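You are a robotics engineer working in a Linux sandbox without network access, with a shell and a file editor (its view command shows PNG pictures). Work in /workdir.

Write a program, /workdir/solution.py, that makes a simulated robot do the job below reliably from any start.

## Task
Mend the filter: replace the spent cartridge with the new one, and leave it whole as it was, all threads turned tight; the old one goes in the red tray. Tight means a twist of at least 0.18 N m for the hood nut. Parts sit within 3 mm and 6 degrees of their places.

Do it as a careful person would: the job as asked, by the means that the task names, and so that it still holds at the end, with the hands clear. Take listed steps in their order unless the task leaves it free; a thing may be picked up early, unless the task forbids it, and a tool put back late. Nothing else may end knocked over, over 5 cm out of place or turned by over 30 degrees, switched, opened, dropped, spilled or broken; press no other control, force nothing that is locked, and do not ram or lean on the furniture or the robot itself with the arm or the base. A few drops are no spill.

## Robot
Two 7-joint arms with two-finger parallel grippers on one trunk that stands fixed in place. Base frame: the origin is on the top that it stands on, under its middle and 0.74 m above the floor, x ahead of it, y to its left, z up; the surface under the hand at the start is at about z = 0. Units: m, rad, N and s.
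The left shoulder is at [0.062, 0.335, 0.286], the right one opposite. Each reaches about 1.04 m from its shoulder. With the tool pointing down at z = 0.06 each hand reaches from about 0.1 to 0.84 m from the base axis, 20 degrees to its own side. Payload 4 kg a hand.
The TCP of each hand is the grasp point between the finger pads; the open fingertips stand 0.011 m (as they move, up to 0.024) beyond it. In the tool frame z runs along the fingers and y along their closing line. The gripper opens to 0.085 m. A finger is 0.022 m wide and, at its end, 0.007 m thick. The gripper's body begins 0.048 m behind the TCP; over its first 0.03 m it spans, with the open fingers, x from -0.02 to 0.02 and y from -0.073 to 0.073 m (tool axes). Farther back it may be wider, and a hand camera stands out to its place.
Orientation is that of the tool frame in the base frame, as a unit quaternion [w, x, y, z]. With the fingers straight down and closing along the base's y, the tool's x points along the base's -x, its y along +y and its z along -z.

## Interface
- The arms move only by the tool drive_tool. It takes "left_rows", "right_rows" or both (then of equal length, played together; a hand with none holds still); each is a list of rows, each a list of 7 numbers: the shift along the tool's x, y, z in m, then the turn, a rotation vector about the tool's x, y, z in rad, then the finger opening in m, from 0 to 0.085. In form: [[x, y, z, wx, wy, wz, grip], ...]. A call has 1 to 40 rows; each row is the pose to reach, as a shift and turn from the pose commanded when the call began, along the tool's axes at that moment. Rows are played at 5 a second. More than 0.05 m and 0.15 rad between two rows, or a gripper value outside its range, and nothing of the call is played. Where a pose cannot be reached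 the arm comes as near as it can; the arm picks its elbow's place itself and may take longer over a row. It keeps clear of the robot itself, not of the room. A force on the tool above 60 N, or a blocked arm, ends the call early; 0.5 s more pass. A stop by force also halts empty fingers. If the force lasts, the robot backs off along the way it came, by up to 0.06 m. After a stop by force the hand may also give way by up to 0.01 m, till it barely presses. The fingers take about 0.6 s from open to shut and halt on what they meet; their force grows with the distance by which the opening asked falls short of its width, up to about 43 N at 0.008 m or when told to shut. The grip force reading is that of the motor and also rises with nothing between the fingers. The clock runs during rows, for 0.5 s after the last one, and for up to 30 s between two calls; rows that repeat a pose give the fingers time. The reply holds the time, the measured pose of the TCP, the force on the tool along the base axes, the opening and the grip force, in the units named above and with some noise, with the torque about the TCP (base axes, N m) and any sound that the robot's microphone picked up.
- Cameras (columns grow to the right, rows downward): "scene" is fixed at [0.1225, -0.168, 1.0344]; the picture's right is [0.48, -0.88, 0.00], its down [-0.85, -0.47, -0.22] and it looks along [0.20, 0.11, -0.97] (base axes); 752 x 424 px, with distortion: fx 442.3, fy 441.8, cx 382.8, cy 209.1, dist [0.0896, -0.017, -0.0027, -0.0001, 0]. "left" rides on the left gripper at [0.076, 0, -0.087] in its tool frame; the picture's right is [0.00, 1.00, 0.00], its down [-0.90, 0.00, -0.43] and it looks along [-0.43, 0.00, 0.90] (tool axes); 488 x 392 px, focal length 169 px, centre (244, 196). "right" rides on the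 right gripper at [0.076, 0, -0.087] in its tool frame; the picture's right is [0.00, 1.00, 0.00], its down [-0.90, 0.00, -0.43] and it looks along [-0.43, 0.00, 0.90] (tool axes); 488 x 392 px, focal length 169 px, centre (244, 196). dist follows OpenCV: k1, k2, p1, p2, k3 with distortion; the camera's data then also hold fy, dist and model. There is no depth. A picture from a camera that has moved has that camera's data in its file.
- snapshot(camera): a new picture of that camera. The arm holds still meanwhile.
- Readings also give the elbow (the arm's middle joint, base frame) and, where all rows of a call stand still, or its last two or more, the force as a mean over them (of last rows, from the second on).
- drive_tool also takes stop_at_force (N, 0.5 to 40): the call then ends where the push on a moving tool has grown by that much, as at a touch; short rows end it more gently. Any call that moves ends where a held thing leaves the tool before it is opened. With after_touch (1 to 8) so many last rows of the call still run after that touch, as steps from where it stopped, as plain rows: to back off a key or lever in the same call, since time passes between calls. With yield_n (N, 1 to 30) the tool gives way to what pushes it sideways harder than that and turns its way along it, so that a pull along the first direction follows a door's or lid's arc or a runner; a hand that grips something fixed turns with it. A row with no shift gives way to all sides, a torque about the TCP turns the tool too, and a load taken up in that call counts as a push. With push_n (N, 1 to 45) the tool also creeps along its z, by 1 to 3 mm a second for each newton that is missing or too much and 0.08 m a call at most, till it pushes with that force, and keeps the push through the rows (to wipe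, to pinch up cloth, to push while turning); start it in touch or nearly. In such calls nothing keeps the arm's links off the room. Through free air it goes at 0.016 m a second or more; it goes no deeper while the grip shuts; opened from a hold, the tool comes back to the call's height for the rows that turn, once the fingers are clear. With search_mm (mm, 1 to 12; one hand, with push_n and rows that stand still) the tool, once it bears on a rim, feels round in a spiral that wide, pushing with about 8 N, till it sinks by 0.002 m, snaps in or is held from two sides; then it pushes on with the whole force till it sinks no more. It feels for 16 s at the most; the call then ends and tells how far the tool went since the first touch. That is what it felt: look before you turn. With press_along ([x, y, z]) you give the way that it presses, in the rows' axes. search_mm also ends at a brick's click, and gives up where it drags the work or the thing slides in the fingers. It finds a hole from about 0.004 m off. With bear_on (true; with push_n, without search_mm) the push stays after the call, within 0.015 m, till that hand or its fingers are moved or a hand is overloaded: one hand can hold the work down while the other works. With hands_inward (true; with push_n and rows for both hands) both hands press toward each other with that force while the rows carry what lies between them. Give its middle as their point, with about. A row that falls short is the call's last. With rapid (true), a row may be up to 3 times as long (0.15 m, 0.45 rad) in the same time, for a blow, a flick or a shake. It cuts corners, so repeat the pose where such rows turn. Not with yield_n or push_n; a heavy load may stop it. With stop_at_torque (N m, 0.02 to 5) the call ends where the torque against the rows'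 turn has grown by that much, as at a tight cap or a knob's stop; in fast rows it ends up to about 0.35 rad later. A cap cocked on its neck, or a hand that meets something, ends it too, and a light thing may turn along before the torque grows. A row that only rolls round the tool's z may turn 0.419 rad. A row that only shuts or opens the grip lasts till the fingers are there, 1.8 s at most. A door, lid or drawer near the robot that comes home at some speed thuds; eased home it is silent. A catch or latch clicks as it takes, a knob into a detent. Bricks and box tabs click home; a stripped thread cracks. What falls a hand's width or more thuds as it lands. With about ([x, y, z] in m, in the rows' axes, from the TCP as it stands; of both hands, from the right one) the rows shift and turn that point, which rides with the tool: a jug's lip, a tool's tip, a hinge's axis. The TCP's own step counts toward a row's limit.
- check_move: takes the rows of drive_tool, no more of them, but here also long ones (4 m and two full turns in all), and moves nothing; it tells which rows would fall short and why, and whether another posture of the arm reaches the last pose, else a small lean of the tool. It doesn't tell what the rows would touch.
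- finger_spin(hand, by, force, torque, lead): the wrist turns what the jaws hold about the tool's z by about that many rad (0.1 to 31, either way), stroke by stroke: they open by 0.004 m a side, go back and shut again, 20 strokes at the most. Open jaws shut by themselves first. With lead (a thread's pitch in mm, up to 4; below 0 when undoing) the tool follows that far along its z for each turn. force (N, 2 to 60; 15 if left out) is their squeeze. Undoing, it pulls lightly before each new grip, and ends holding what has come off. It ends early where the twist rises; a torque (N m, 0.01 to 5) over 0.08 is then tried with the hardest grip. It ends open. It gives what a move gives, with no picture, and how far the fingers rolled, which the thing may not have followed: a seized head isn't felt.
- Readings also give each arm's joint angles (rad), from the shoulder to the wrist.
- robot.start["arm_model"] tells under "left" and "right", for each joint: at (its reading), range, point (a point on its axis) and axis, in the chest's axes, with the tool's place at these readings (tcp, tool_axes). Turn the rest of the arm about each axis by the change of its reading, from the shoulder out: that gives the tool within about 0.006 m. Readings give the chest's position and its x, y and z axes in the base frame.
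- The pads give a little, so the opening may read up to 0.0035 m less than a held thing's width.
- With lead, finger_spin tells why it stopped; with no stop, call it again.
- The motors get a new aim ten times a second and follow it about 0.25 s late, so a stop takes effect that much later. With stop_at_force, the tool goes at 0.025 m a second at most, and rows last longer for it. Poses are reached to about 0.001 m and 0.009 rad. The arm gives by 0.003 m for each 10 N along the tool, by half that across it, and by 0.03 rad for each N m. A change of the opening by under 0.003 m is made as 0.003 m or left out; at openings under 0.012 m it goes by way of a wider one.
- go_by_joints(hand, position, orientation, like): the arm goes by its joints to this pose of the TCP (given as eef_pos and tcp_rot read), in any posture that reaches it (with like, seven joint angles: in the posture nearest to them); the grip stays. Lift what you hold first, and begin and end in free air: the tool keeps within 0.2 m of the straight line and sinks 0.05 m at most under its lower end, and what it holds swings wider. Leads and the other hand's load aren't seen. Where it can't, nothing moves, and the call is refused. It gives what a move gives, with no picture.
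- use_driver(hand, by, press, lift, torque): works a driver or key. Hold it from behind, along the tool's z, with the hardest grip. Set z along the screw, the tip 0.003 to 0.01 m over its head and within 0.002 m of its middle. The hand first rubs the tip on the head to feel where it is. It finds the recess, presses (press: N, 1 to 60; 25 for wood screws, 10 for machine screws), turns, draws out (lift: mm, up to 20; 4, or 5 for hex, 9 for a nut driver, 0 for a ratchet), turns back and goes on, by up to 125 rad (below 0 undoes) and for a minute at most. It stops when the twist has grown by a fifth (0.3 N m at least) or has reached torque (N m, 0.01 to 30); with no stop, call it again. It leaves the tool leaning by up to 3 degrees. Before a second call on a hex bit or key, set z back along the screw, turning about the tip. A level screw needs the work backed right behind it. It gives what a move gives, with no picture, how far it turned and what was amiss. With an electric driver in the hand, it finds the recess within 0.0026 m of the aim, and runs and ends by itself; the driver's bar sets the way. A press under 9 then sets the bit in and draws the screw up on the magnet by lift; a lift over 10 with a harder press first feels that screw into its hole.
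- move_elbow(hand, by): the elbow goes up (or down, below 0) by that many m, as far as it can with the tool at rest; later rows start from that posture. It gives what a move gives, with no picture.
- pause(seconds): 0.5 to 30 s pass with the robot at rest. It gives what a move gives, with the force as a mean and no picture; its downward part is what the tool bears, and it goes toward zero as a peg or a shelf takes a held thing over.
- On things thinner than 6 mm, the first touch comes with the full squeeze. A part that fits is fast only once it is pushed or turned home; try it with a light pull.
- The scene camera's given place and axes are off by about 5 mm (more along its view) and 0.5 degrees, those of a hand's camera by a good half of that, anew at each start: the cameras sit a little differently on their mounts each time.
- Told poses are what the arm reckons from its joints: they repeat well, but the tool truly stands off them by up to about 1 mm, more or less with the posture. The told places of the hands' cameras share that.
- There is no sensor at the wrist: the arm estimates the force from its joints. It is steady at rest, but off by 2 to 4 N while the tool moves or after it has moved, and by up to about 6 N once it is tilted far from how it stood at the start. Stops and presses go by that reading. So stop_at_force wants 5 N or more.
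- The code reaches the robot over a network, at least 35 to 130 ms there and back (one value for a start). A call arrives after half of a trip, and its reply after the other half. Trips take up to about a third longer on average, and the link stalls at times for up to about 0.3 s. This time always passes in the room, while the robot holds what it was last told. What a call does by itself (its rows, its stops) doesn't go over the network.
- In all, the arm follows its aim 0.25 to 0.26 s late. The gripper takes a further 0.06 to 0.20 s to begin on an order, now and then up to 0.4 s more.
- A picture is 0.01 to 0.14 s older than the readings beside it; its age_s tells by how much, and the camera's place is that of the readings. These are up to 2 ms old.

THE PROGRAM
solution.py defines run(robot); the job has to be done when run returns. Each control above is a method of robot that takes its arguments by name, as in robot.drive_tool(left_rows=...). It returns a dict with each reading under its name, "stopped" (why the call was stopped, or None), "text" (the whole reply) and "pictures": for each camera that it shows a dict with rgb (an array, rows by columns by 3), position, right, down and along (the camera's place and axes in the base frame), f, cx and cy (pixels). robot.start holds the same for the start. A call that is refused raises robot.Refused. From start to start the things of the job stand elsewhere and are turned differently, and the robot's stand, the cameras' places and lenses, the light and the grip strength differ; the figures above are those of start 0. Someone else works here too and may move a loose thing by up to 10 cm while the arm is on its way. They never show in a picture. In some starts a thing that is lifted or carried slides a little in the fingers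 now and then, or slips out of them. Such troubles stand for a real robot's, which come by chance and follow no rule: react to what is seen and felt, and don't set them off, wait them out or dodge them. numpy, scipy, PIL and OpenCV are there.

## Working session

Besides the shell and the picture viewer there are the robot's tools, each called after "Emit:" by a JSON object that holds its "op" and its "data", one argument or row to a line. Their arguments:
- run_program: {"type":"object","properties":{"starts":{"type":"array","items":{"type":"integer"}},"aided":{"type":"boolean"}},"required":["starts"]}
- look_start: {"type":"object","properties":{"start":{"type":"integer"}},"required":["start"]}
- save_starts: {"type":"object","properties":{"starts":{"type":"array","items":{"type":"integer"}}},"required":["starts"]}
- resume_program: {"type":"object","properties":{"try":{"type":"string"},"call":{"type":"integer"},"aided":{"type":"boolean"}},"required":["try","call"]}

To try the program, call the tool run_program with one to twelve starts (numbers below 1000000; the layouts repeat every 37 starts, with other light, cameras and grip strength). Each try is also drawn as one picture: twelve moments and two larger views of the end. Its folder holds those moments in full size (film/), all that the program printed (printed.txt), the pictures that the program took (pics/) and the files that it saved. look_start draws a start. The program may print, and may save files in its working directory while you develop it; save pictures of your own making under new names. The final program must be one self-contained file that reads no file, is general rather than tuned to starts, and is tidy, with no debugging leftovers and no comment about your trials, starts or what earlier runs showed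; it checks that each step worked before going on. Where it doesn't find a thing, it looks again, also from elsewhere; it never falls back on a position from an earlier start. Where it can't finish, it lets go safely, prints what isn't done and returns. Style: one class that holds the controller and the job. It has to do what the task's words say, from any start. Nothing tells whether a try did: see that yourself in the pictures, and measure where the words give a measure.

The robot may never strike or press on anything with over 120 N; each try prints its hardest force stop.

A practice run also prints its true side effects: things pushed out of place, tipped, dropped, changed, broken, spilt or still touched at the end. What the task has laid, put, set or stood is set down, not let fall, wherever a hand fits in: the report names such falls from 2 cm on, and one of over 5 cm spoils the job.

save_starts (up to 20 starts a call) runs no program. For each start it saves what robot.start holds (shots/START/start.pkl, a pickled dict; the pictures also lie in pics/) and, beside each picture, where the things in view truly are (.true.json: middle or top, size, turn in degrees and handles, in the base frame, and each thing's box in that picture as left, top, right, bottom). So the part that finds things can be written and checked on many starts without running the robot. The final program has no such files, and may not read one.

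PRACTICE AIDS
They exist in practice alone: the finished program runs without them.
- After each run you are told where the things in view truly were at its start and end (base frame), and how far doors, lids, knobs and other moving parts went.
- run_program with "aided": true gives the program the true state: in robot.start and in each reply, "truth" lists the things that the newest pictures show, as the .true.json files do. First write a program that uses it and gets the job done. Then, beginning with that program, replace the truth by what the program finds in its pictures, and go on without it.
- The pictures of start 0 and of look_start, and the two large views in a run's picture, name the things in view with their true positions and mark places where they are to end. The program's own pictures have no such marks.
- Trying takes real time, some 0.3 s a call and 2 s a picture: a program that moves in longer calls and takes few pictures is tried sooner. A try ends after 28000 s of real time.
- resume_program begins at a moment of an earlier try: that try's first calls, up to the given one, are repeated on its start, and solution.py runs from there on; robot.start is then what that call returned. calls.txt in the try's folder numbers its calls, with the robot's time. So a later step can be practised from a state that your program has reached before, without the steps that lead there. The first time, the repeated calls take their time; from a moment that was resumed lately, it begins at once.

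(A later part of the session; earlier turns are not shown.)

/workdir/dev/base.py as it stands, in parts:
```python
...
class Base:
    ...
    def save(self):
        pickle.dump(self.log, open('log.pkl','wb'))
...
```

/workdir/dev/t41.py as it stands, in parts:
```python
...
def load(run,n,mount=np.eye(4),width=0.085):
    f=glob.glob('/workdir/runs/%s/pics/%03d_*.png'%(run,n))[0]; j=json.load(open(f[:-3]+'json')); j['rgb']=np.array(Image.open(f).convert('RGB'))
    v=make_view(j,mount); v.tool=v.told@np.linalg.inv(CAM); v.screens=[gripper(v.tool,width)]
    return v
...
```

Emit:
{"op": "run_program", "data": {
  "starts": [502716,637915,664519,858032,148817,221561,467575,280394,358467,42685,279812,148836]
}}

```text
start 502716: the program ran to its end; ended at 881 s after 541 calls; force stops 0; side effects: none; picture: runs/045_start502716/film.png
truly, at the start (base frame, m): filter tub middle [0.392, -0.095, 0.033], turned -33.0 degrees; new cartridge middle [0.281, -0.272, 0.028], turned -170.0 degrees; fan hood middle [0.391, -0.095, 0.066], turned -33.0 degrees; hood nut middle [0.343, -0.063, 0.072], turned -33.0 degrees; hood nut middle [0.44, -0.126, 0.072], turned -33.0 degrees; red tray top [0.377, 0.18, 0.004], turned -86.0 degrees; extruder cover middle [0.39, -0.395, 0.007], turned -84.0 degrees; extruder body middle [0.38, -0.495, 0.011], turned -98.0 degrees; tension lever middle [0.27, -0.429, 0.007], turned -80.0 degrees; extruder leaflet middle [0.609, -0.63, 0.133], turned -90.0 degrees; pivot bush middle [0.28, -0.52, 0.008], turned -90.0 degrees; fume filter leaflet middle [0.606, 0.016, 0.133], turned -91.0 degrees; scrap tray middle [0.377, 0.18, 0.013], turned -86.0 degrees; feed knob middle [0.355, -0.73, 0.007], turned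 90.0 degrees
truly, at the end (base frame, m): filter tub middle [0.391, -0.094, 0.033], turned -33.0 degrees; fan hood middle [0.391, -0.094, 0.066], turned -33.0 degrees; hood nut middle [0.342, -0.063, 0.072], turned 111.0 degrees; hood nut middle [0.44, -0.125, 0.072], turned 85.0 degrees; spent cartridge middle [0.377, 0.181, 0.032], turned 4.0 degrees; fume filter leaflet middle [0.606, 0.016, 0.133], turned -91.0 degrees; scrap tray middle [0.377, 0.179, 0.013], turned -86.0 degrees; extruder cover middle [0.39, -0.395, 0.007], turned -84.0 degrees; idler bearing middle [0.28, -0.74, 0.004], turned -90.0 degrees; tension lever middle [0.27, -0.429, 0.007], turned -80.0 degrees; drive gear middle [0.28, -0.8, 0.007], turned 90.0 degrees; feed knob middle [0.355, -0.73, 0.007], turned 90.0 degrees; extruder body middle [0.38, -0.495, 0.011], turned -98.0 degrees; hex screwdriver middle [0.393, -0.881, 0.076], turned -90.0 degrees
While trying to put the new cartridge in: the new cartridge isn't seen where it should be
A nut is tight; the twist on it read 0.32 N m.
A nut is tight; the twist on it read 0.36 N m.
The filter is mended.

start 637915: the program ran to its end; ended at 937 s after 598 calls; force stops 0; side effects: none; picture: runs/045_start637915/film.png
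truly, at the start (base frame, m): filter tub middle [0.223, 0.033, 0.033], turned -113.0 degrees; new cartridge middle [0.369, -0.117, 0.028], turned 94.0 degrees; fan hood middle [0.223, 0.033, 0.066], turned -113.0 degrees; hood nut middle [0.246, 0.087, 0.072], turned -113.0 degrees; hood nut middle [0.2, -0.02, 0.072], turned -113.0 degrees; red tray top [0.387, 0.068, 0.004], turned -3.0 degrees; scrap tray middle [0.387, 0.068, 0.013], turned -3.0 degrees; fume filter leaflet middle [0.623, -0.017, 0.133], turned -89.0 degrees; extruder cover middle [0.39, -0.395, 0.007], turned -84.0 degrees; extruder body middle [0.38, -0.495, 0.011], turned -98.0 degrees; tension lever middle [0.27, -0.429, 0.007], turned -80.0 degrees
truly, at the end (base frame, m): filter tub middle [0.224, 0.034, 0.033], turned -113.0 degrees; fan hood middle [0.224, 0.034, 0.066], turned -113.0 degrees; hood nut middle [0.246, 0.087, 0.072], turned 42.0 degrees; hood nut middle [0.201, -0.02, 0.072], turned 89.0 degrees; spent cartridge middle [0.388, 0.07, 0.032], turned -3.0 degrees; red tray top [0.387, 0.068, 0.004], turned -3.0 degrees; scrap tray middle [0.387, 0.068, 0.013], turned -3.0 degrees; pivot bush middle [0.28, -0.52, 0.008], turned -90.0 degrees; tension lever middle [0.27, -0.429, 0.007], turned -80.0 degrees; extruder body middle [0.38, -0.495, 0.011], turned -98.0 degrees; idler bearing middle [0.28, -0.74, 0.004], turned -90.0 degrees; extruder cover middle [0.39, -0.395, 0.007], turned -84.0 degrees; feed knob middle [0.355, -0.73, 0.007], turned 90.0 degrees; fume filter leaflet middle [0.623, -0.017, 0.133], turned -89.0 degrees; drive gear middle [0.28, -0.8, 0.007], turned 90.0 degrees; hex screwdriver middle [0.393, -0.881, 0.076], turned -90.0 degrees
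While trying to put the hood on: the hood slipped out of the fingers
A nut is tight; the twist on it read 0.40 N m.
A nut is tight; the twist on it read 0.54 N m.
The filter is mended.

start 664519: the program ran to its end; ended at 867 s after 567 calls; force stops 0; side effects: none; picture: runs/045_start664519/film.png
truly, at the start (base frame, m): filter tub middle [0.275, -0.021, 0.033], turned -100.0 degrees; new cartridge middle [0.175, -0.183, 0.028], turned 50.0 degrees; fan hood middle [0.275, -0.021, 0.066], turned -100.0 degrees; hood nut middle [0.285, 0.036, 0.072], turned -100.0 degrees; hood nut middle [0.264, -0.078, 0.072], turned -100.0 degrees; red tray top [0.239, 0.172, 0.004], turned -57.0 degrees; fume filter leaflet middle [0.498, 0.158, 0.133], turned -95.0 degrees; extruder cover middle [0.34, -0.345, 0.007], turned -84.0 degrees; scrap tray middle [0.239, 0.172, 0.013], turned -57.0 degrees; extruder body middle [0.33, -0.445, 0.011], turned -98.0 degrees; extruder leaflet middle [0.559, -0.58, 0.133], turned -90.0 degrees; tension lever middle [0.22, -0.379, 0.007], turned -80.0 degrees; pivot bush middle [0.23, -0.47, 0.008], turned -90.0 degrees
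truly, at the end (base frame, m): filter tub middle [0.275, -0.021, 0.033], turned -101.0 degrees; fan hood middle [0.274, -0.022, 0.066], turned -101.0 degrees; hood nut middle [0.285, 0.036, 0.072], turned -105.0 degrees; hood nut middle [0.264, -0.078, 0.072], turned 69.0 degrees; spent cartridge middle [0.252, 0.162, 0.032], turned -56.0 degrees; red tray top [0.239, 0.172, 0.004], turned -57.0 degrees; scrap tray middle [0.239, 0.172, 0.013], turned -57.0 degrees; fume filter leaflet middle [0.498, 0.158, 0.133], turned -95.0 degrees; pivot bush middle [0.23, -0.47, 0.008], turned -90.0 degrees; extruder body middle [0.33, -0.445, 0.011], turned -98.0 degrees; tension lever middle [0.22, -0.379, 0.007], turned -80.0 degrees; feed knob middle [0.305, -0.68, 0.007], turned 90.0 degrees; extruder leaflet middle [0.559, -0.58, 0.133], turned -90.0 degrees; extruder cover middle [0.34, -0.345, 0.007], turned -84.0 degrees; idler bearing middle [0.23, -0.69, 0.004], turned -90.0 degrees; hex screwdriver middle [0.343, -0.831, 0.076], turned -90.0 degrees
While trying to put the new cartridge in: the new cartridge has been moved
A nut is tight; the twist on it read 0.33 N m.
A nut is tight; the twist on it read 0.32 N m.
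The filter is mended.

start 858032: the program ran to its end; ended at 845 s after 528 calls; force stops 0; side effects: none; picture: runs/045_start858032/film.png
truly, at the start (base frame, m): filter tub middle [0.343, -0.03, 0.033], turned -35.0 degrees; new cartridge middle [0.288, -0.183, 0.028], turned 171.0 degrees; fan hood middle [0.343, -0.03, 0.066], turned -35.0 degrees; hood nut middle [0.296, 0.003, 0.072], turned -35.0 degrees; hood nut middle [0.391, -0.063, 0.072], turned -35.0 degrees; red tray top [0.274, 0.157, 0.004], turned -106.0 degrees; fume filter leaflet middle [0.542, 0.056, 0.133], turned -91.0 degrees; scrap tray middle [0.274, 0.157, 0.013], turned -106.0 degrees; extruder cover middle [0.34, -0.445, 0.007], turned -84.0 degrees
truly, at the end (base frame, m): filter tub middle [0.343, -0.03, 0.033], turned -35.0 degrees; fan hood middle [0.343, -0.03, 0.066], turned -35.0 degrees; hood nut middle [0.296, 0.004, 0.072], turned 103.0 degrees; hood nut middle [0.39, -0.063, 0.072], turned 104.0 degrees; spent cartridge middle [0.273, 0.161, 0.032], turned -15.0 degrees; red tray top [0.274, 0.157, 0.004], turned -106.0 degrees; fume filter leaflet middle [0.542, 0.056, 0.133], turned -91.0 degrees; scrap tray middle [0.274, 0.157, 0.013], turned -106.0 degrees; pivot bush middle [0.23, -0.57, 0.008], turned -90.0 degrees; extruder body middle [0.33, -0.545, 0.011], turned -98.0 degrees; tension lever middle [0.22, -0.479, 0.007], turned -80.0 degrees; extruder cover middle [0.34, -0.445, 0.007], turned -84.0 degrees; extruder leaflet middle [0.559, -0.68, 0.133], turned -90.0 degrees; feed knob middle [0.305, -0.78, 0.007], turned 90.0 degrees; idler bearing middle [0.23, -0.79, 0.004], turned -90.0 degrees
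A nut is tight; the twist on it read 0.49 N m.
A nut is tight; the twist on it read 0.44 N m.
The filter is mended.

start 148817: the program ran to its end; ended at 856 s after 569 calls; force stops 0; side effects: none; picture: runs/045_start148817/film.png
truly, at the start (base frame, m): filter tub middle [0.3, 0.004, 0.033], turned -116.0 degrees; new cartridge middle [0.425, -0.162, 0.028], turned 88.0 degrees; fan hood middle [0.3, 0.004, 0.066], turned -116.0 degrees; hood nut middle [0.326, 0.056, 0.072], turned -116.0 degrees; hood nut middle [0.275, -0.048, 0.072], turned -116.0 degrees; red tray top [0.39, 0.21, 0.004], turned -64.0 degrees; scrap tray middle [0.39, 0.21, 0.013], turned -64.0 degrees; fume filter leaflet middle [0.596, 0.038, 0.133], turned -94.0 degrees; extruder cover middle [0.39, -0.395, 0.007], turned -84.0 degrees; tension lever middle [0.27, -0.429, 0.007], turned -80.0 degrees; extruder body middle [0.38, -0.495, 0.011], turned -98.0 degrees
truly, at the end (base frame, m): filter tub middle [0.301, 0.005, 0.033], turned -116.0 degrees; fan hood middle [0.301, 0.004, 0.066], turned -116.0 degrees; hood nut middle [0.327, 0.057, 0.072], turned 43.0 degrees; hood nut middle [0.276, -0.047, 0.072], turned 46.0 degrees; spent cartridge middle [0.392, 0.212, 0.032], turned -63.0 degrees; red tray top [0.39, 0.21, 0.004], turned -64.0 degrees; scrap tray middle [0.39, 0.21, 0.013], turned -64.0 degrees; fume filter leaflet middle [0.596, 0.038, 0.133], turned -94.0 degrees; pivot bush middle [0.28, -0.52, 0.008], turned -90.0 degrees; extruder body middle [0.38, -0.495, 0.011], turned -98.0 degrees; tension lever middle [0.27, -0.429, 0.007], turned -80.0 degrees; extruder cover middle [0.39, -0.395, 0.007], turned -84.0 degrees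; feed knob middle [0.355, -0.73, 0.007], turned 90.0 degrees; extruder leaflet middle [0.609, -0.63, 0.133], turned -90.0 degrees; idler bearing middle [0.28, -0.74, 0.004], turned -90.0 degrees
While trying to take the second nut off: the tub has been moved
A nut is tight; the twist on it read 0.50 N m.
A nut is tight; the twist on it read 0.34 N m.
The filter is mended.

start 221561: the program ran to its end; ended at 910 s after 573 calls; force stops 0; side effects: none; picture: runs/045_start221561/film.png
truly, at the start (base frame, m): filter tub middle [0.344, -0.091, 0.033], turned -126.0 degrees; new cartridge middle [0.209, -0.19, 0.028], turned 64.0 degrees; fan hood middle [0.344, -0.091, 0.066], turned -126.0 degrees; hood nut middle [0.378, -0.044, 0.072], turned -126.0 degrees; hood nut middle [0.31, -0.138, 0.072], turned -126.0 degrees; red tray top [0.325, 0.133, 0.004], turned -67.0 degrees; fume filter leaflet middle [0.596, -0.101, 0.133], turned -98.0 degrees; extruder cover middle [0.39, -0.495, 0.007], turned -84.0 degrees; scrap tray middle [0.325, 0.133, 0.013], turned -67.0 degrees; tension lever middle [0.27, -0.529, 0.007], turned -80.0 degrees; extruder body middle [0.38, -0.595, 0.011], turned -98.0 degrees
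truly, at the end (base frame, m): filter tub middle [0.344, -0.091, 0.033], turned -126.0 degrees; fan hood middle [0.344, -0.09, 0.066], turned -126.0 degrees; hood nut middle [0.379, -0.044, 0.072], turned -99.0 degrees; hood nut middle [0.31, -0.138, 0.072], turned 43.0 degrees; spent cartridge middle [0.327, 0.131, 0.032], turned -159.0 degrees; fume filter leaflet middle [0.596, -0.101, 0.133], turned -98.0 degrees; scrap tray middle [0.325, 0.133, 0.013], turned -67.0 degrees; pivot bush middle [0.28, -0.62, 0.008], turned -90.0 degrees; tension lever middle [0.27, -0.529, 0.007], turned -80.0 degrees; extruder body middle [0.38, -0.595, 0.011], turned -98.0 degrees; idler bearing middle [0.28, -0.84, 0.004], turned -90.0 degrees
While trying to put the hood on: the hood has been moved
A nut is tight; the twist on it read 0.36 N m.
A nut is tight; the twist on it read 0.43 N m.
The filter is mended.

start 467575: the program ran to its end; ended at 835 s after 524 calls; force stops 0; side effects: none; picture: runs/045_start467575/film.png
truly, at the start (base frame, m): filter tub middle [0.232, -0.045, 0.033], turned -124.0 degrees; new cartridge middle [0.4, -0.032, 0.028], turned 6.0 degrees; fan hood middle [0.232, -0.045, 0.066], turned -124.0 degrees; hood nut middle [0.264, 0.004, 0.072], turned -124.0 degrees; hood nut middle [0.2, -0.093, 0.072], turned -124.0 degrees; red tray top [0.367, 0.153, 0.004], turned -58.0 degrees; fume filter leaflet middle [0.586, 0.058, 0.133], turned -85.0 degrees; scrap tray middle [0.367, 0.153, 0.013], turned -58.0 degrees; extruder cover middle [0.39, -0.395, 0.007], turned -84.0 degrees; tension lever middle [0.27, -0.429, 0.007], turned -80.0 degrees
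truly, at the end (base frame, m): filter tub middle [0.232, -0.045, 0.033], turned -124.0 degrees; fan hood middle [0.233, -0.045, 0.066], turned -124.0 degrees; hood nut middle [0.264, 0.004, 0.072], turned 33.0 degrees; hood nut middle [0.2, -0.093, 0.072], turned 91.0 degrees; spent cartridge middle [0.37, 0.153, 0.032], turned -61.0 degrees; red tray top [0.368, 0.153, 0.004], turned -58.0 degrees; scrap tray middle [0.368, 0.153, 0.013], turned -58.0 degrees; extruder body middle [0.38, -0.495, 0.011], turned -98.0 degrees; tension lever middle [0.27, -0.429, 0.007], turned -80.0 degrees; fume filter leaflet middle [0.586, 0.058, 0.133], turned -85.0 degrees; extruder cover middle [0.39, -0.395, 0.007], turned -84.0 degrees; feed knob middle [0.355, -0.73, 0.007], turned 90.0 degrees; idler bearing middle [0.28, -0.74, 0.004], turned -90.0 degrees; extruder leaflet middle [0.609, -0.63, 0.133], turned -90.0 degrees; drive gear middle [0.28, -0.8, 0.007], turned 90.0 degrees
A nut is tight; the twist on it read 0.36 N m.
A nut is tight; the twist on it read 0.38 N m.
The filter is mended.

start 280394: the program ran to its end; ended at 970 s after 616 calls; force stops 0; side effects: none; picture: runs/045_start280394/film.png
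truly, at the start (base frame, m): filter tub middle [0.219, -0.092, 0.033], turned -128.0 degrees; new cartridge middle [0.366, 0.02, 0.028], turned 117.0 degrees; fan hood middle [0.219, -0.092, 0.066], turned -128.0 degrees; hood nut middle [0.255, -0.047, 0.072], turned -128.0 degrees; hood nut middle [0.183, -0.138, 0.072], turned -128.0 degrees; red tray top [0.277, 0.168, 0.004], turned -99.0 degrees; fume filter leaflet middle [0.538, -0.104, 0.133], turned -83.0 degrees; scrap tray middle [0.277, 0.168, 0.013], turned -99.0 degrees; extruder cover middle [0.34, -0.445, 0.007], turned -84.0 degrees; extruder body middle [0.33, -0.545, 0.011], turned -98.0 degrees
truly, at the end (base frame, m): filter tub middle [0.219, -0.092, 0.033], turned -128.0 degrees; fan hood middle [0.219, -0.092, 0.066], turned -128.0 degrees; hood nut middle [0.255, -0.046, 0.072], turned 26.0 degrees; hood nut middle [0.183, -0.137, 0.072], turned 65.0 degrees; spent cartridge middle [0.28, 0.168, 0.032], turned -100.0 degrees; red tray top [0.277, 0.168, 0.004], turned -99.0 degrees; fume filter leaflet middle [0.538, -0.104, 0.133], turned -83.0 degrees; scrap tray middle [0.277, 0.168, 0.013], turned -99.0 degrees; pivot bush middle [0.23, -0.57, 0.008], turned -90.0 degrees; tension lever middle [0.22, -0.479, 0.007], turned -80.0 degrees; extruder body middle [0.33, -0.545, 0.011], turned -98.0 degrees; idler bearing middle [0.23, -0.79, 0.004], turned -90.0 degrees; feed knob middle [0.305, -0.78, 0.007], turned 90.0 degrees; extruder cover middle [0.34, -0.445, 0.007], turned -84.0 degrees; drive gear middle [0.23, -0.85, 0.007], turned 90.0 degrees
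While trying to put the spent cartridge in the tray: the spent cartridge slipped out of the fingers
While trying to put the hood on: the hood slipped out of the fingers
While trying to put the hood on: the hood slipped out of the fingers
A nut is tight; the twist on it read 0.58 N m.
A nut is tight; the twist on it read 0.38 N m.
The filter is mended.

start 358467: the program ran to its end; ended at 915 s after 569 calls; force stops 0; side effects: none; picture: runs/045_start358467/film.png
truly, at the start (base frame, m): filter tub middle [0.473, 0.049, 0.033], turned -9.0 degrees; new cartridge middle [0.46, -0.075, 0.028], turned -36.0 degrees; fan hood middle [0.473, 0.049, 0.066], turned -9.0 degrees; hood nut middle [0.416, 0.058, 0.072], turned -9.0 degrees; hood nut middle [0.531, 0.04, 0.072], turned -9.0 degrees; red tray top [0.179, 0.076, 0.004], turned 26.0 degrees; fume filter leaflet middle [0.536, 0.273, 0.133], turned -5.0 degrees; scrap tray middle [0.179, 0.076, 0.013], turned 26.0 degrees
truly, at the end (base frame, m): filter tub middle [0.472, 0.05, 0.033], turned -9.0 degrees; new cartridge middle [0.473, 0.052, 0.036], turned -9.0 degrees; fan hood middle [0.472, 0.051, 0.066], turned -9.0 degrees; hood nut middle [0.415, 0.059, 0.072], turned 163.0 degrees; hood nut middle [0.53, 0.041, 0.072], turned 138.0 degrees; spent cartridge middle [0.177, 0.08, 0.032], turned 26.0 degrees; red tray top [0.179, 0.076, 0.004], turned 26.0 degrees; fume filter leaflet middle [0.536, 0.273, 0.133], turned -5.0 degrees; scrap tray middle [0.179, 0.076, 0.013], turned 26.0 degrees; extruder cover middle [0.795, 0.09, 0.007], turned 6.0 degrees; tension lever middle [0.829, -0.03, 0.007], turned 10.0 degrees
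While trying to put the hood on: the hood slipped out of the fingers
A nut is tight; the twist on it read 0.34 N m.
A nut is tight; the twist on it read 0.32 N m.
The filter is mended.

start 42685: the program ran to its end; ended at 830 s after 504 calls; force stops 0; side effects: none; picture: runs/045_start42685/film.png
truly, at the start (base frame, m): filter tub middle [0.403, 0.01, 0.033], turned -72.0 degrees; new cartridge middle [0.39, -0.125, 0.028], turned -51.0 degrees; fan hood middle [0.403, 0.01, 0.066], turned -72.0 degrees; hood nut middle [0.385, 0.065, 0.072], turned -72.0 degrees; hood nut middle [0.421, -0.045, 0.072], turned -72.0 degrees; red tray top [0.213, -0.096, 0.004], turned -22.0 degrees; fume filter leaflet middle [0.605, 0.009, 0.133], turned -93.0 degrees; extruder cover middle [0.39, -0.395, 0.007], turned -84.0 degrees; extruder body middle [0.38, -0.495, 0.011], turned -98.0 degrees; tension lever middle [0.27, -0.429, 0.007], turned -80.0 degrees; scrap tray middle [0.213, -0.096, 0.013], turned -22.0 degrees
truly, at the end (base frame, m): filter tub middle [0.403, 0.011, 0.033], turned -71.0 degrees; fan hood middle [0.404, 0.01, 0.066], turned -71.0 degrees; hood nut middle [0.385, 0.066, 0.072], turned 107.0 degrees; hood nut middle [0.422, -0.044, 0.072], turned 65.0 degrees; spent cartridge middle [0.216, -0.098, 0.032], turned -111.0 degrees; red tray top [0.213, -0.097, 0.004], turned -22.0 degrees; fume filter leaflet middle [0.605, 0.009, 0.133], turned -93.0 degrees; scrap tray middle [0.213, -0.097, 0.013], turned -22.0 degrees; pivot bush middle [0.28, -0.52, 0.008], turned -90.0 degrees; tension lever middle [0.27, -0.429, 0.007], turned -80.0 degrees; extruder body middle [0.38, -0.495, 0.011], turned -98.0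 degrees; extruder cover middle [0.39, -0.395, 0.007], turned -84.0 degrees; extruder leaflet middle [0.609, -0.63, 0.133], turned -90.0 degrees; feed knob middle [0.355, -0.73, 0.007], turned 90.0 degrees; idler bearing middle [0.28, -0.74, 0.004], turned -90.0 degrees
A nut is tight; the twist on it read 0.42 N m.
A nut is tight; the twist on it read 0.46 N m.
The filter is mended.

start 279812: the program ran to its end; ended at 854 s after 539 calls; force stops 0; side effects: none; picture: runs/045_start279812/film.png
truly, at the start (base frame, m): filter tub middle [0.226, -0.017, 0.033], turned -115.0 degrees; new cartridge middle [0.281, -0.198, 0.028], turned -26.0 degrees; fan hood middle [0.226, -0.016, 0.066], turned -115.0 degrees; hood nut middle [0.25, 0.036, 0.072], turned -115.0 degrees; hood nut middle [0.201, -0.069, 0.072], turned -115.0 degrees; red tray top [0.194, 0.241, 0.004], turned -103.0 degrees; fume filter leaflet middle [0.487, 0.037, 0.133], turned -81.0 degrees; scrap tray middle [0.194, 0.241, 0.013], turned -103.0 degrees; extruder cover middle [0.29, -0.395, 0.007], turned -84.0 degrees
truly, at the end (base frame, m): filter tub middle [0.227, -0.017, 0.033], turned -115.0 degrees; new cartridge middle [0.23, -0.017, 0.036], turned -115.0 degrees; fan hood middle [0.226, -0.015, 0.066], turned -115.0 degrees; hood nut middle [0.251, 0.036, 0.072], turned 27.0 degrees; hood nut middle [0.202, -0.069, 0.072], turned 21.0 degrees; spent cartridge middle [0.197, 0.241, 0.032], turned -104.0 degrees; red tray top [0.194, 0.241, 0.004], turned -103.0 degrees; fume filter leaflet middle [0.487, 0.037, 0.133], turned -81.0 degrees; scrap tray middle [0.194, 0.241, 0.013], turned -103.0 degrees; extruder cover middle [0.29, -0.395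, 0.007], turned -84.0 degrees
A nut is tight; the twist on it read 0.45 N m.
A nut is tight; the twist on it read 0.48 N m.
The filter is mended.

start 148836: the program ran to its end; ended at 813 s after 519 calls; force stops 0; side effects: none; picture: runs/045_start148836/film.png
truly, at the start (base frame, m): filter tub middle [0.298, 0.019, 0.033], turned -71.0 degrees; new cartridge middle [0.332, -0.176, 0.028], turned 138.0 degrees; fan hood middle [0.298, 0.019, 0.066], turned -71.0 degrees; hood nut middle [0.279, 0.074, 0.072], turned -71.0 degrees; hood nut middle [0.318, -0.036, 0.072], turned -71.0 degrees; red tray top [0.333, 0.223, 0.004], turned -96.0 degrees; fume filter leaflet middle [0.593, 0.061, 0.133], turned -98.0 degrees; scrap tray middle [0.333, 0.223, 0.013], turned -96.0 degrees; extruder cover middle [0.39, -0.395, 0.007], turned -84.0 degrees; tension lever middle [0.27, -0.429, 0.007], turned -80.0 degrees
truly, at the end (base frame, m): filter tub middle [0.298, 0.019, 0.033], turned -71.0 degrees; fan hood middle [0.298, 0.02, 0.066], turned -71.0 degrees; hood nut middle [0.279, 0.074, 0.072], turned 98.0 degrees; hood nut middle [0.318, -0.035, 0.072], turned 64.0 degrees; spent cartridge middle [0.332, 0.224, 0.032], turned -6.0 degrees; red tray top [0.333, 0.223, 0.004], turned -96.0 degrees; scrap tray middle [0.333, 0.223, 0.013], turned -96.0 degrees; fume filter leaflet middle [0.593, 0.061, 0.133], turned -98.0 degrees; pivot bush middle [0.28, -0.52, 0.008], turned -90.0 degrees; tension lever middle [0.27, -0.429, 0.007], turned -80.0 degrees; extruder body middle [0.38, -0.495, 0.011], turned -98.0 degrees; extruder cover middle [0.39, -0.395, 0.007], turned -84.0 degrees; feed knob middle [0.355, -0.73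, 0.007], turned 90.0 degrees; idler bearing middle [0.28, -0.74, 0.004], turned -90.0 degrees; extruder leaflet middle [0.609, -0.63, 0.133], turned -90.0 degrees; drive gear middle [0.28, -0.8, 0.007], turned 90.0 degrees
A nut is tight; the twist on it read 0.34 N m.
A nut is tight; the twist on it read 0.32 N m.
The filter is mended.
```

```bash
cd /workdir; cp solution.py dev/solution_045.py; ls runs/045_start279812 runs/045_start279812/film; python - <<'E'
from PIL import Image
im=Image.open('runs/045_start280394/film.png'); print(im.size)
E
ls runs/045_start279812/pics | tail -4
```

```text
runs/045_start279812:
calls.txt
film
film.png
pics
printed.txt
solution.py

runs/045_start279812/film:
00_0s.png
01_49s.png
02_73s.png
03_109s.png
04_162s.png
05_207s.png
06_290s.png
07_359s.png
08_499s.png
09_684s.png
10_760s.png
11_854s.png
(1280, 1000)
589_right.json
589_right.png
590_right.json
590_right.png
```

View /workdir/runs/045_start280394/film.png

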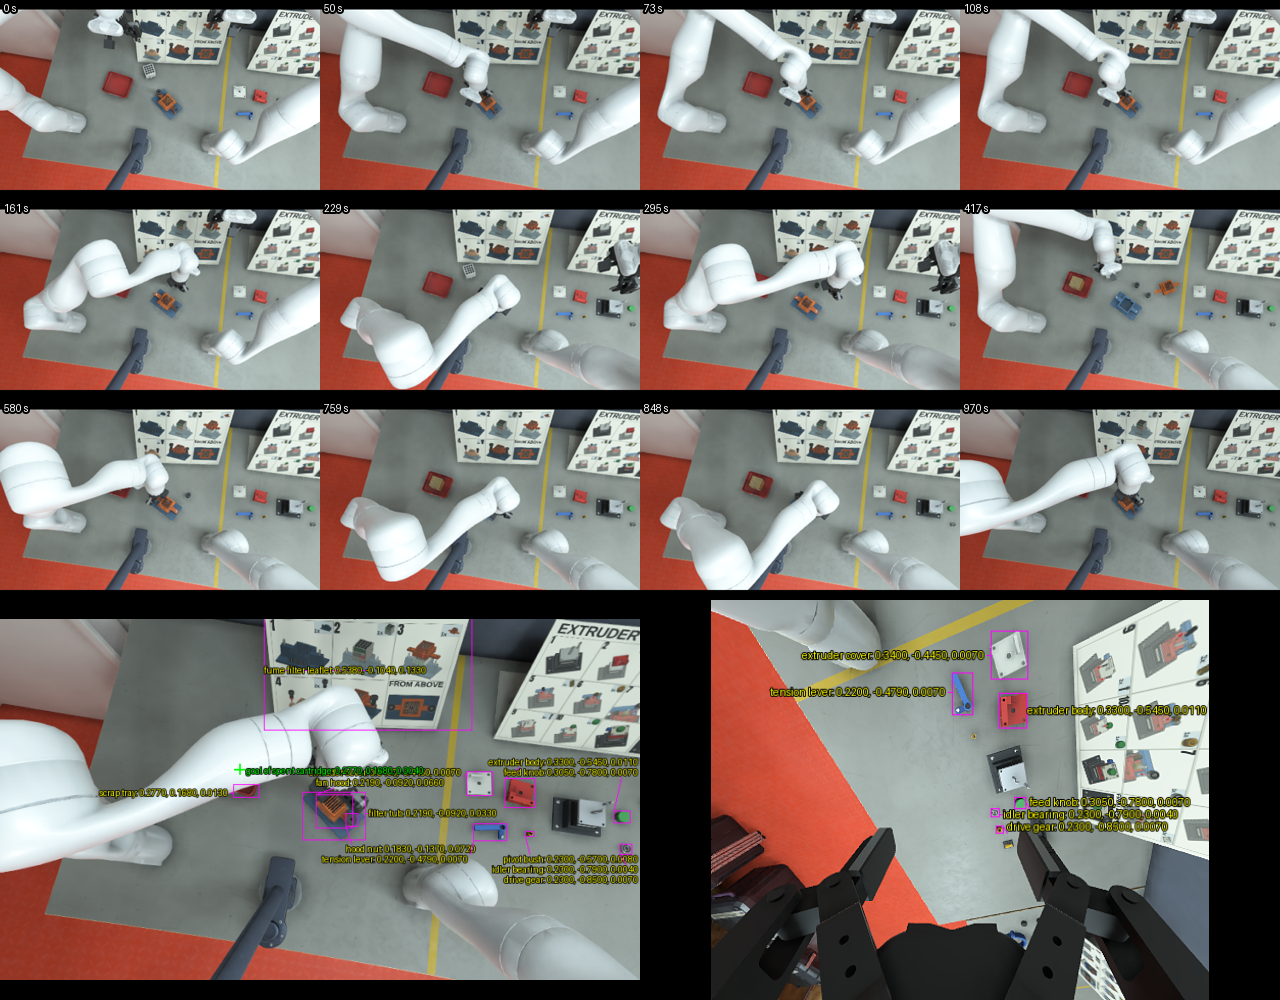

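```bash
cd /workdir; python - <<'E'
from PIL import Image, ImageDraw
import glob
runs=sorted(glob.glob('runs/045_start*'))
W,H=400,300
m=Image.new('RGB',(4*W,3*H))
for k,r in enumerate(runs):
    f=sorted(glob.glob(r+'/pics/*.png'))[-1]
    im=Image.open(f).convert('RGB').crop((144,130,344,280)).resize((W,H),Image.BICUBIC)
    ImageDraw.Draw(im).text((3,3),r[14:],fill='yellow'); m.paste(im,(k%4*W,k//4*H))
m.save('dev/a.png')
E
grep -n -i "thud\|crack\|click" runs/045_start*/calls.txt | head -20; sed -n 1,5p runs/045_start502716/calls.txt
```

```text
1 15.2 s drive_tool
2 18.1 s drive_tool
3 19.9 s drive_tool
4 21.9 s drive_tool
5 22.0 s snapshot
```

View /workdir/dev/a.png

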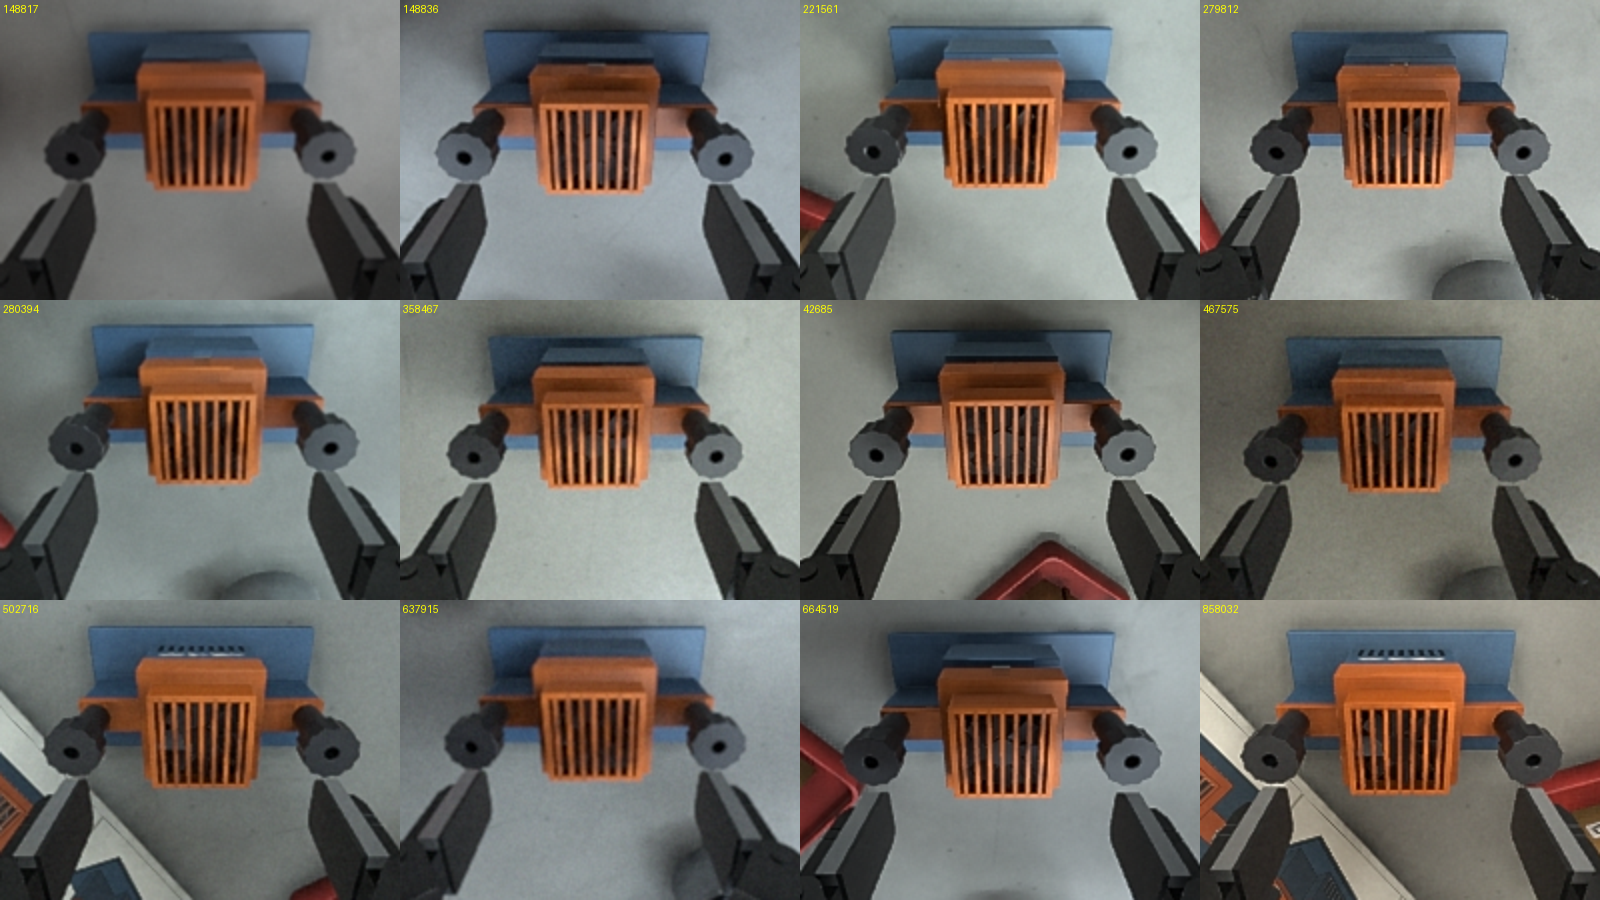

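```bash
cd /workdir; cat dev/pm.py; python - <<'E'
import json,glob,numpy as np
for r,lo,hi in (('045_start502716',215,300),('045_start148817',90,200)):
    print(r); last=None; out=[]
    for f in sorted(glob.glob('runs/%s/pics/*.json'%r)):
        n=int(f.split('/')[-1][:3])
        if lo<=n<=hi:
            j=json.load(open(f)); p=np.round(np.array(j['position'])*1e3).astype(int); out.append('%d%s'%(n,tuple(map(int,p))))
    print(' '.join(out).replace(', ',','))
E
```

```text
"""pm.py run cols scale n n n ... : montage of a clean run's own pictures"""
import sys,glob,json
from PIL import Image, ImageDraw
run,cols,sc=sys.argv[1],int(sys.argv[2]),float(sys.argv[3]); ims=[]
for n in sys.argv[4:]:
    f=glob.glob('/workdir/runs/%s/pics/%03d_*.png'%(run,int(n)))[0]; j=json.load(open(f[:-3]+'json'))
    im=Image.open(f).convert('RGB').rotate(180).resize((int(488*sc),int(392*sc)),Image.LANCZOS)
    ImageDraw.Draw(im).text((3,3),'%s %s'%(n,[round(x,3) for x in j['position']]),fill=(255,255,0)); ims.append(im)
w,h=ims[0].size; M=Image.new('RGB',(w*cols,h*((len(ims)+cols-1)//cols)))
for i,im in enumerate(ims): M.paste(im,(i%cols*w,i//cols*h))
M.save('/workdir/dev/a.png')
045_start502716
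219(451,185,229) 221(452,185,227) 223(380,-341,228) 225(205,-282,228) 227(206,-282,184) 230(204,-282,228) 233(207,-316,228) 235(293,-308,227) 237(206,-315,228) 239(206,-316,184) 241(207,-315,148) 244(208,-316,149) 247(396,-95,236) 250(438,-32,236) 252(437,-33,202) 257(437,-33,228) 259(288,-84,228) 261(288,-83,148) 264(288,-83,114) 267(289,-84,114) 270(396,-96,228) 272(459,-138,228) 274(459,-138,186) 279(458,-138,227) 281(380,-249,227) 284(379,-248,172) 286(379,-248,138) 289(379,-248,138) 292(444,-129,244) 294(475,-197,246) 296(475,-196,211)
045_start148817
92(447,-88,252) 99(447,-90,230) 102(215,-30,228) 104(214,-31,226) 106(214,-30,191) 112(214,-29,183) 118(215,-29,190) 124(213,-29,191) 130(216,-34,192) 136(210,-33,192) 141(208,-34,193) 147(206,-35,194) 153(204,-37,194) 156(201,-38,231) 159(202,-39,230) 161(202,-38,196) 166(203,-37,196) 172(295,12,208) 175(196,-56,244) 182(196,-56,228) 184(274,-80,228) 186(271,-80,195) 188(271,-80,160) 191(271,-80,160) 194(271,-81,173) 197(317,-244,228)
```

```bash
cd /workdir; python dev/pm.py 045_start502716 3 0.8 223 225 227 230 233 239 && cp dev/a.png dev/b.png; python dev/pm.py 045_start148817 3 0.8 106 124 141 147 153 156; python - <<'E'
from PIL import Image
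a,b=Image.open('/workdir/dev/b.png'),Image.open('/workdir/dev/a.png')
m=Image.new('RGB',(a.width,a.height+b.height)); m.paste(a,(0,0)); m.paste(b,(0,a.height)); m.save('/workdir/dev/a.png')
E
```

```text
(no output)
```

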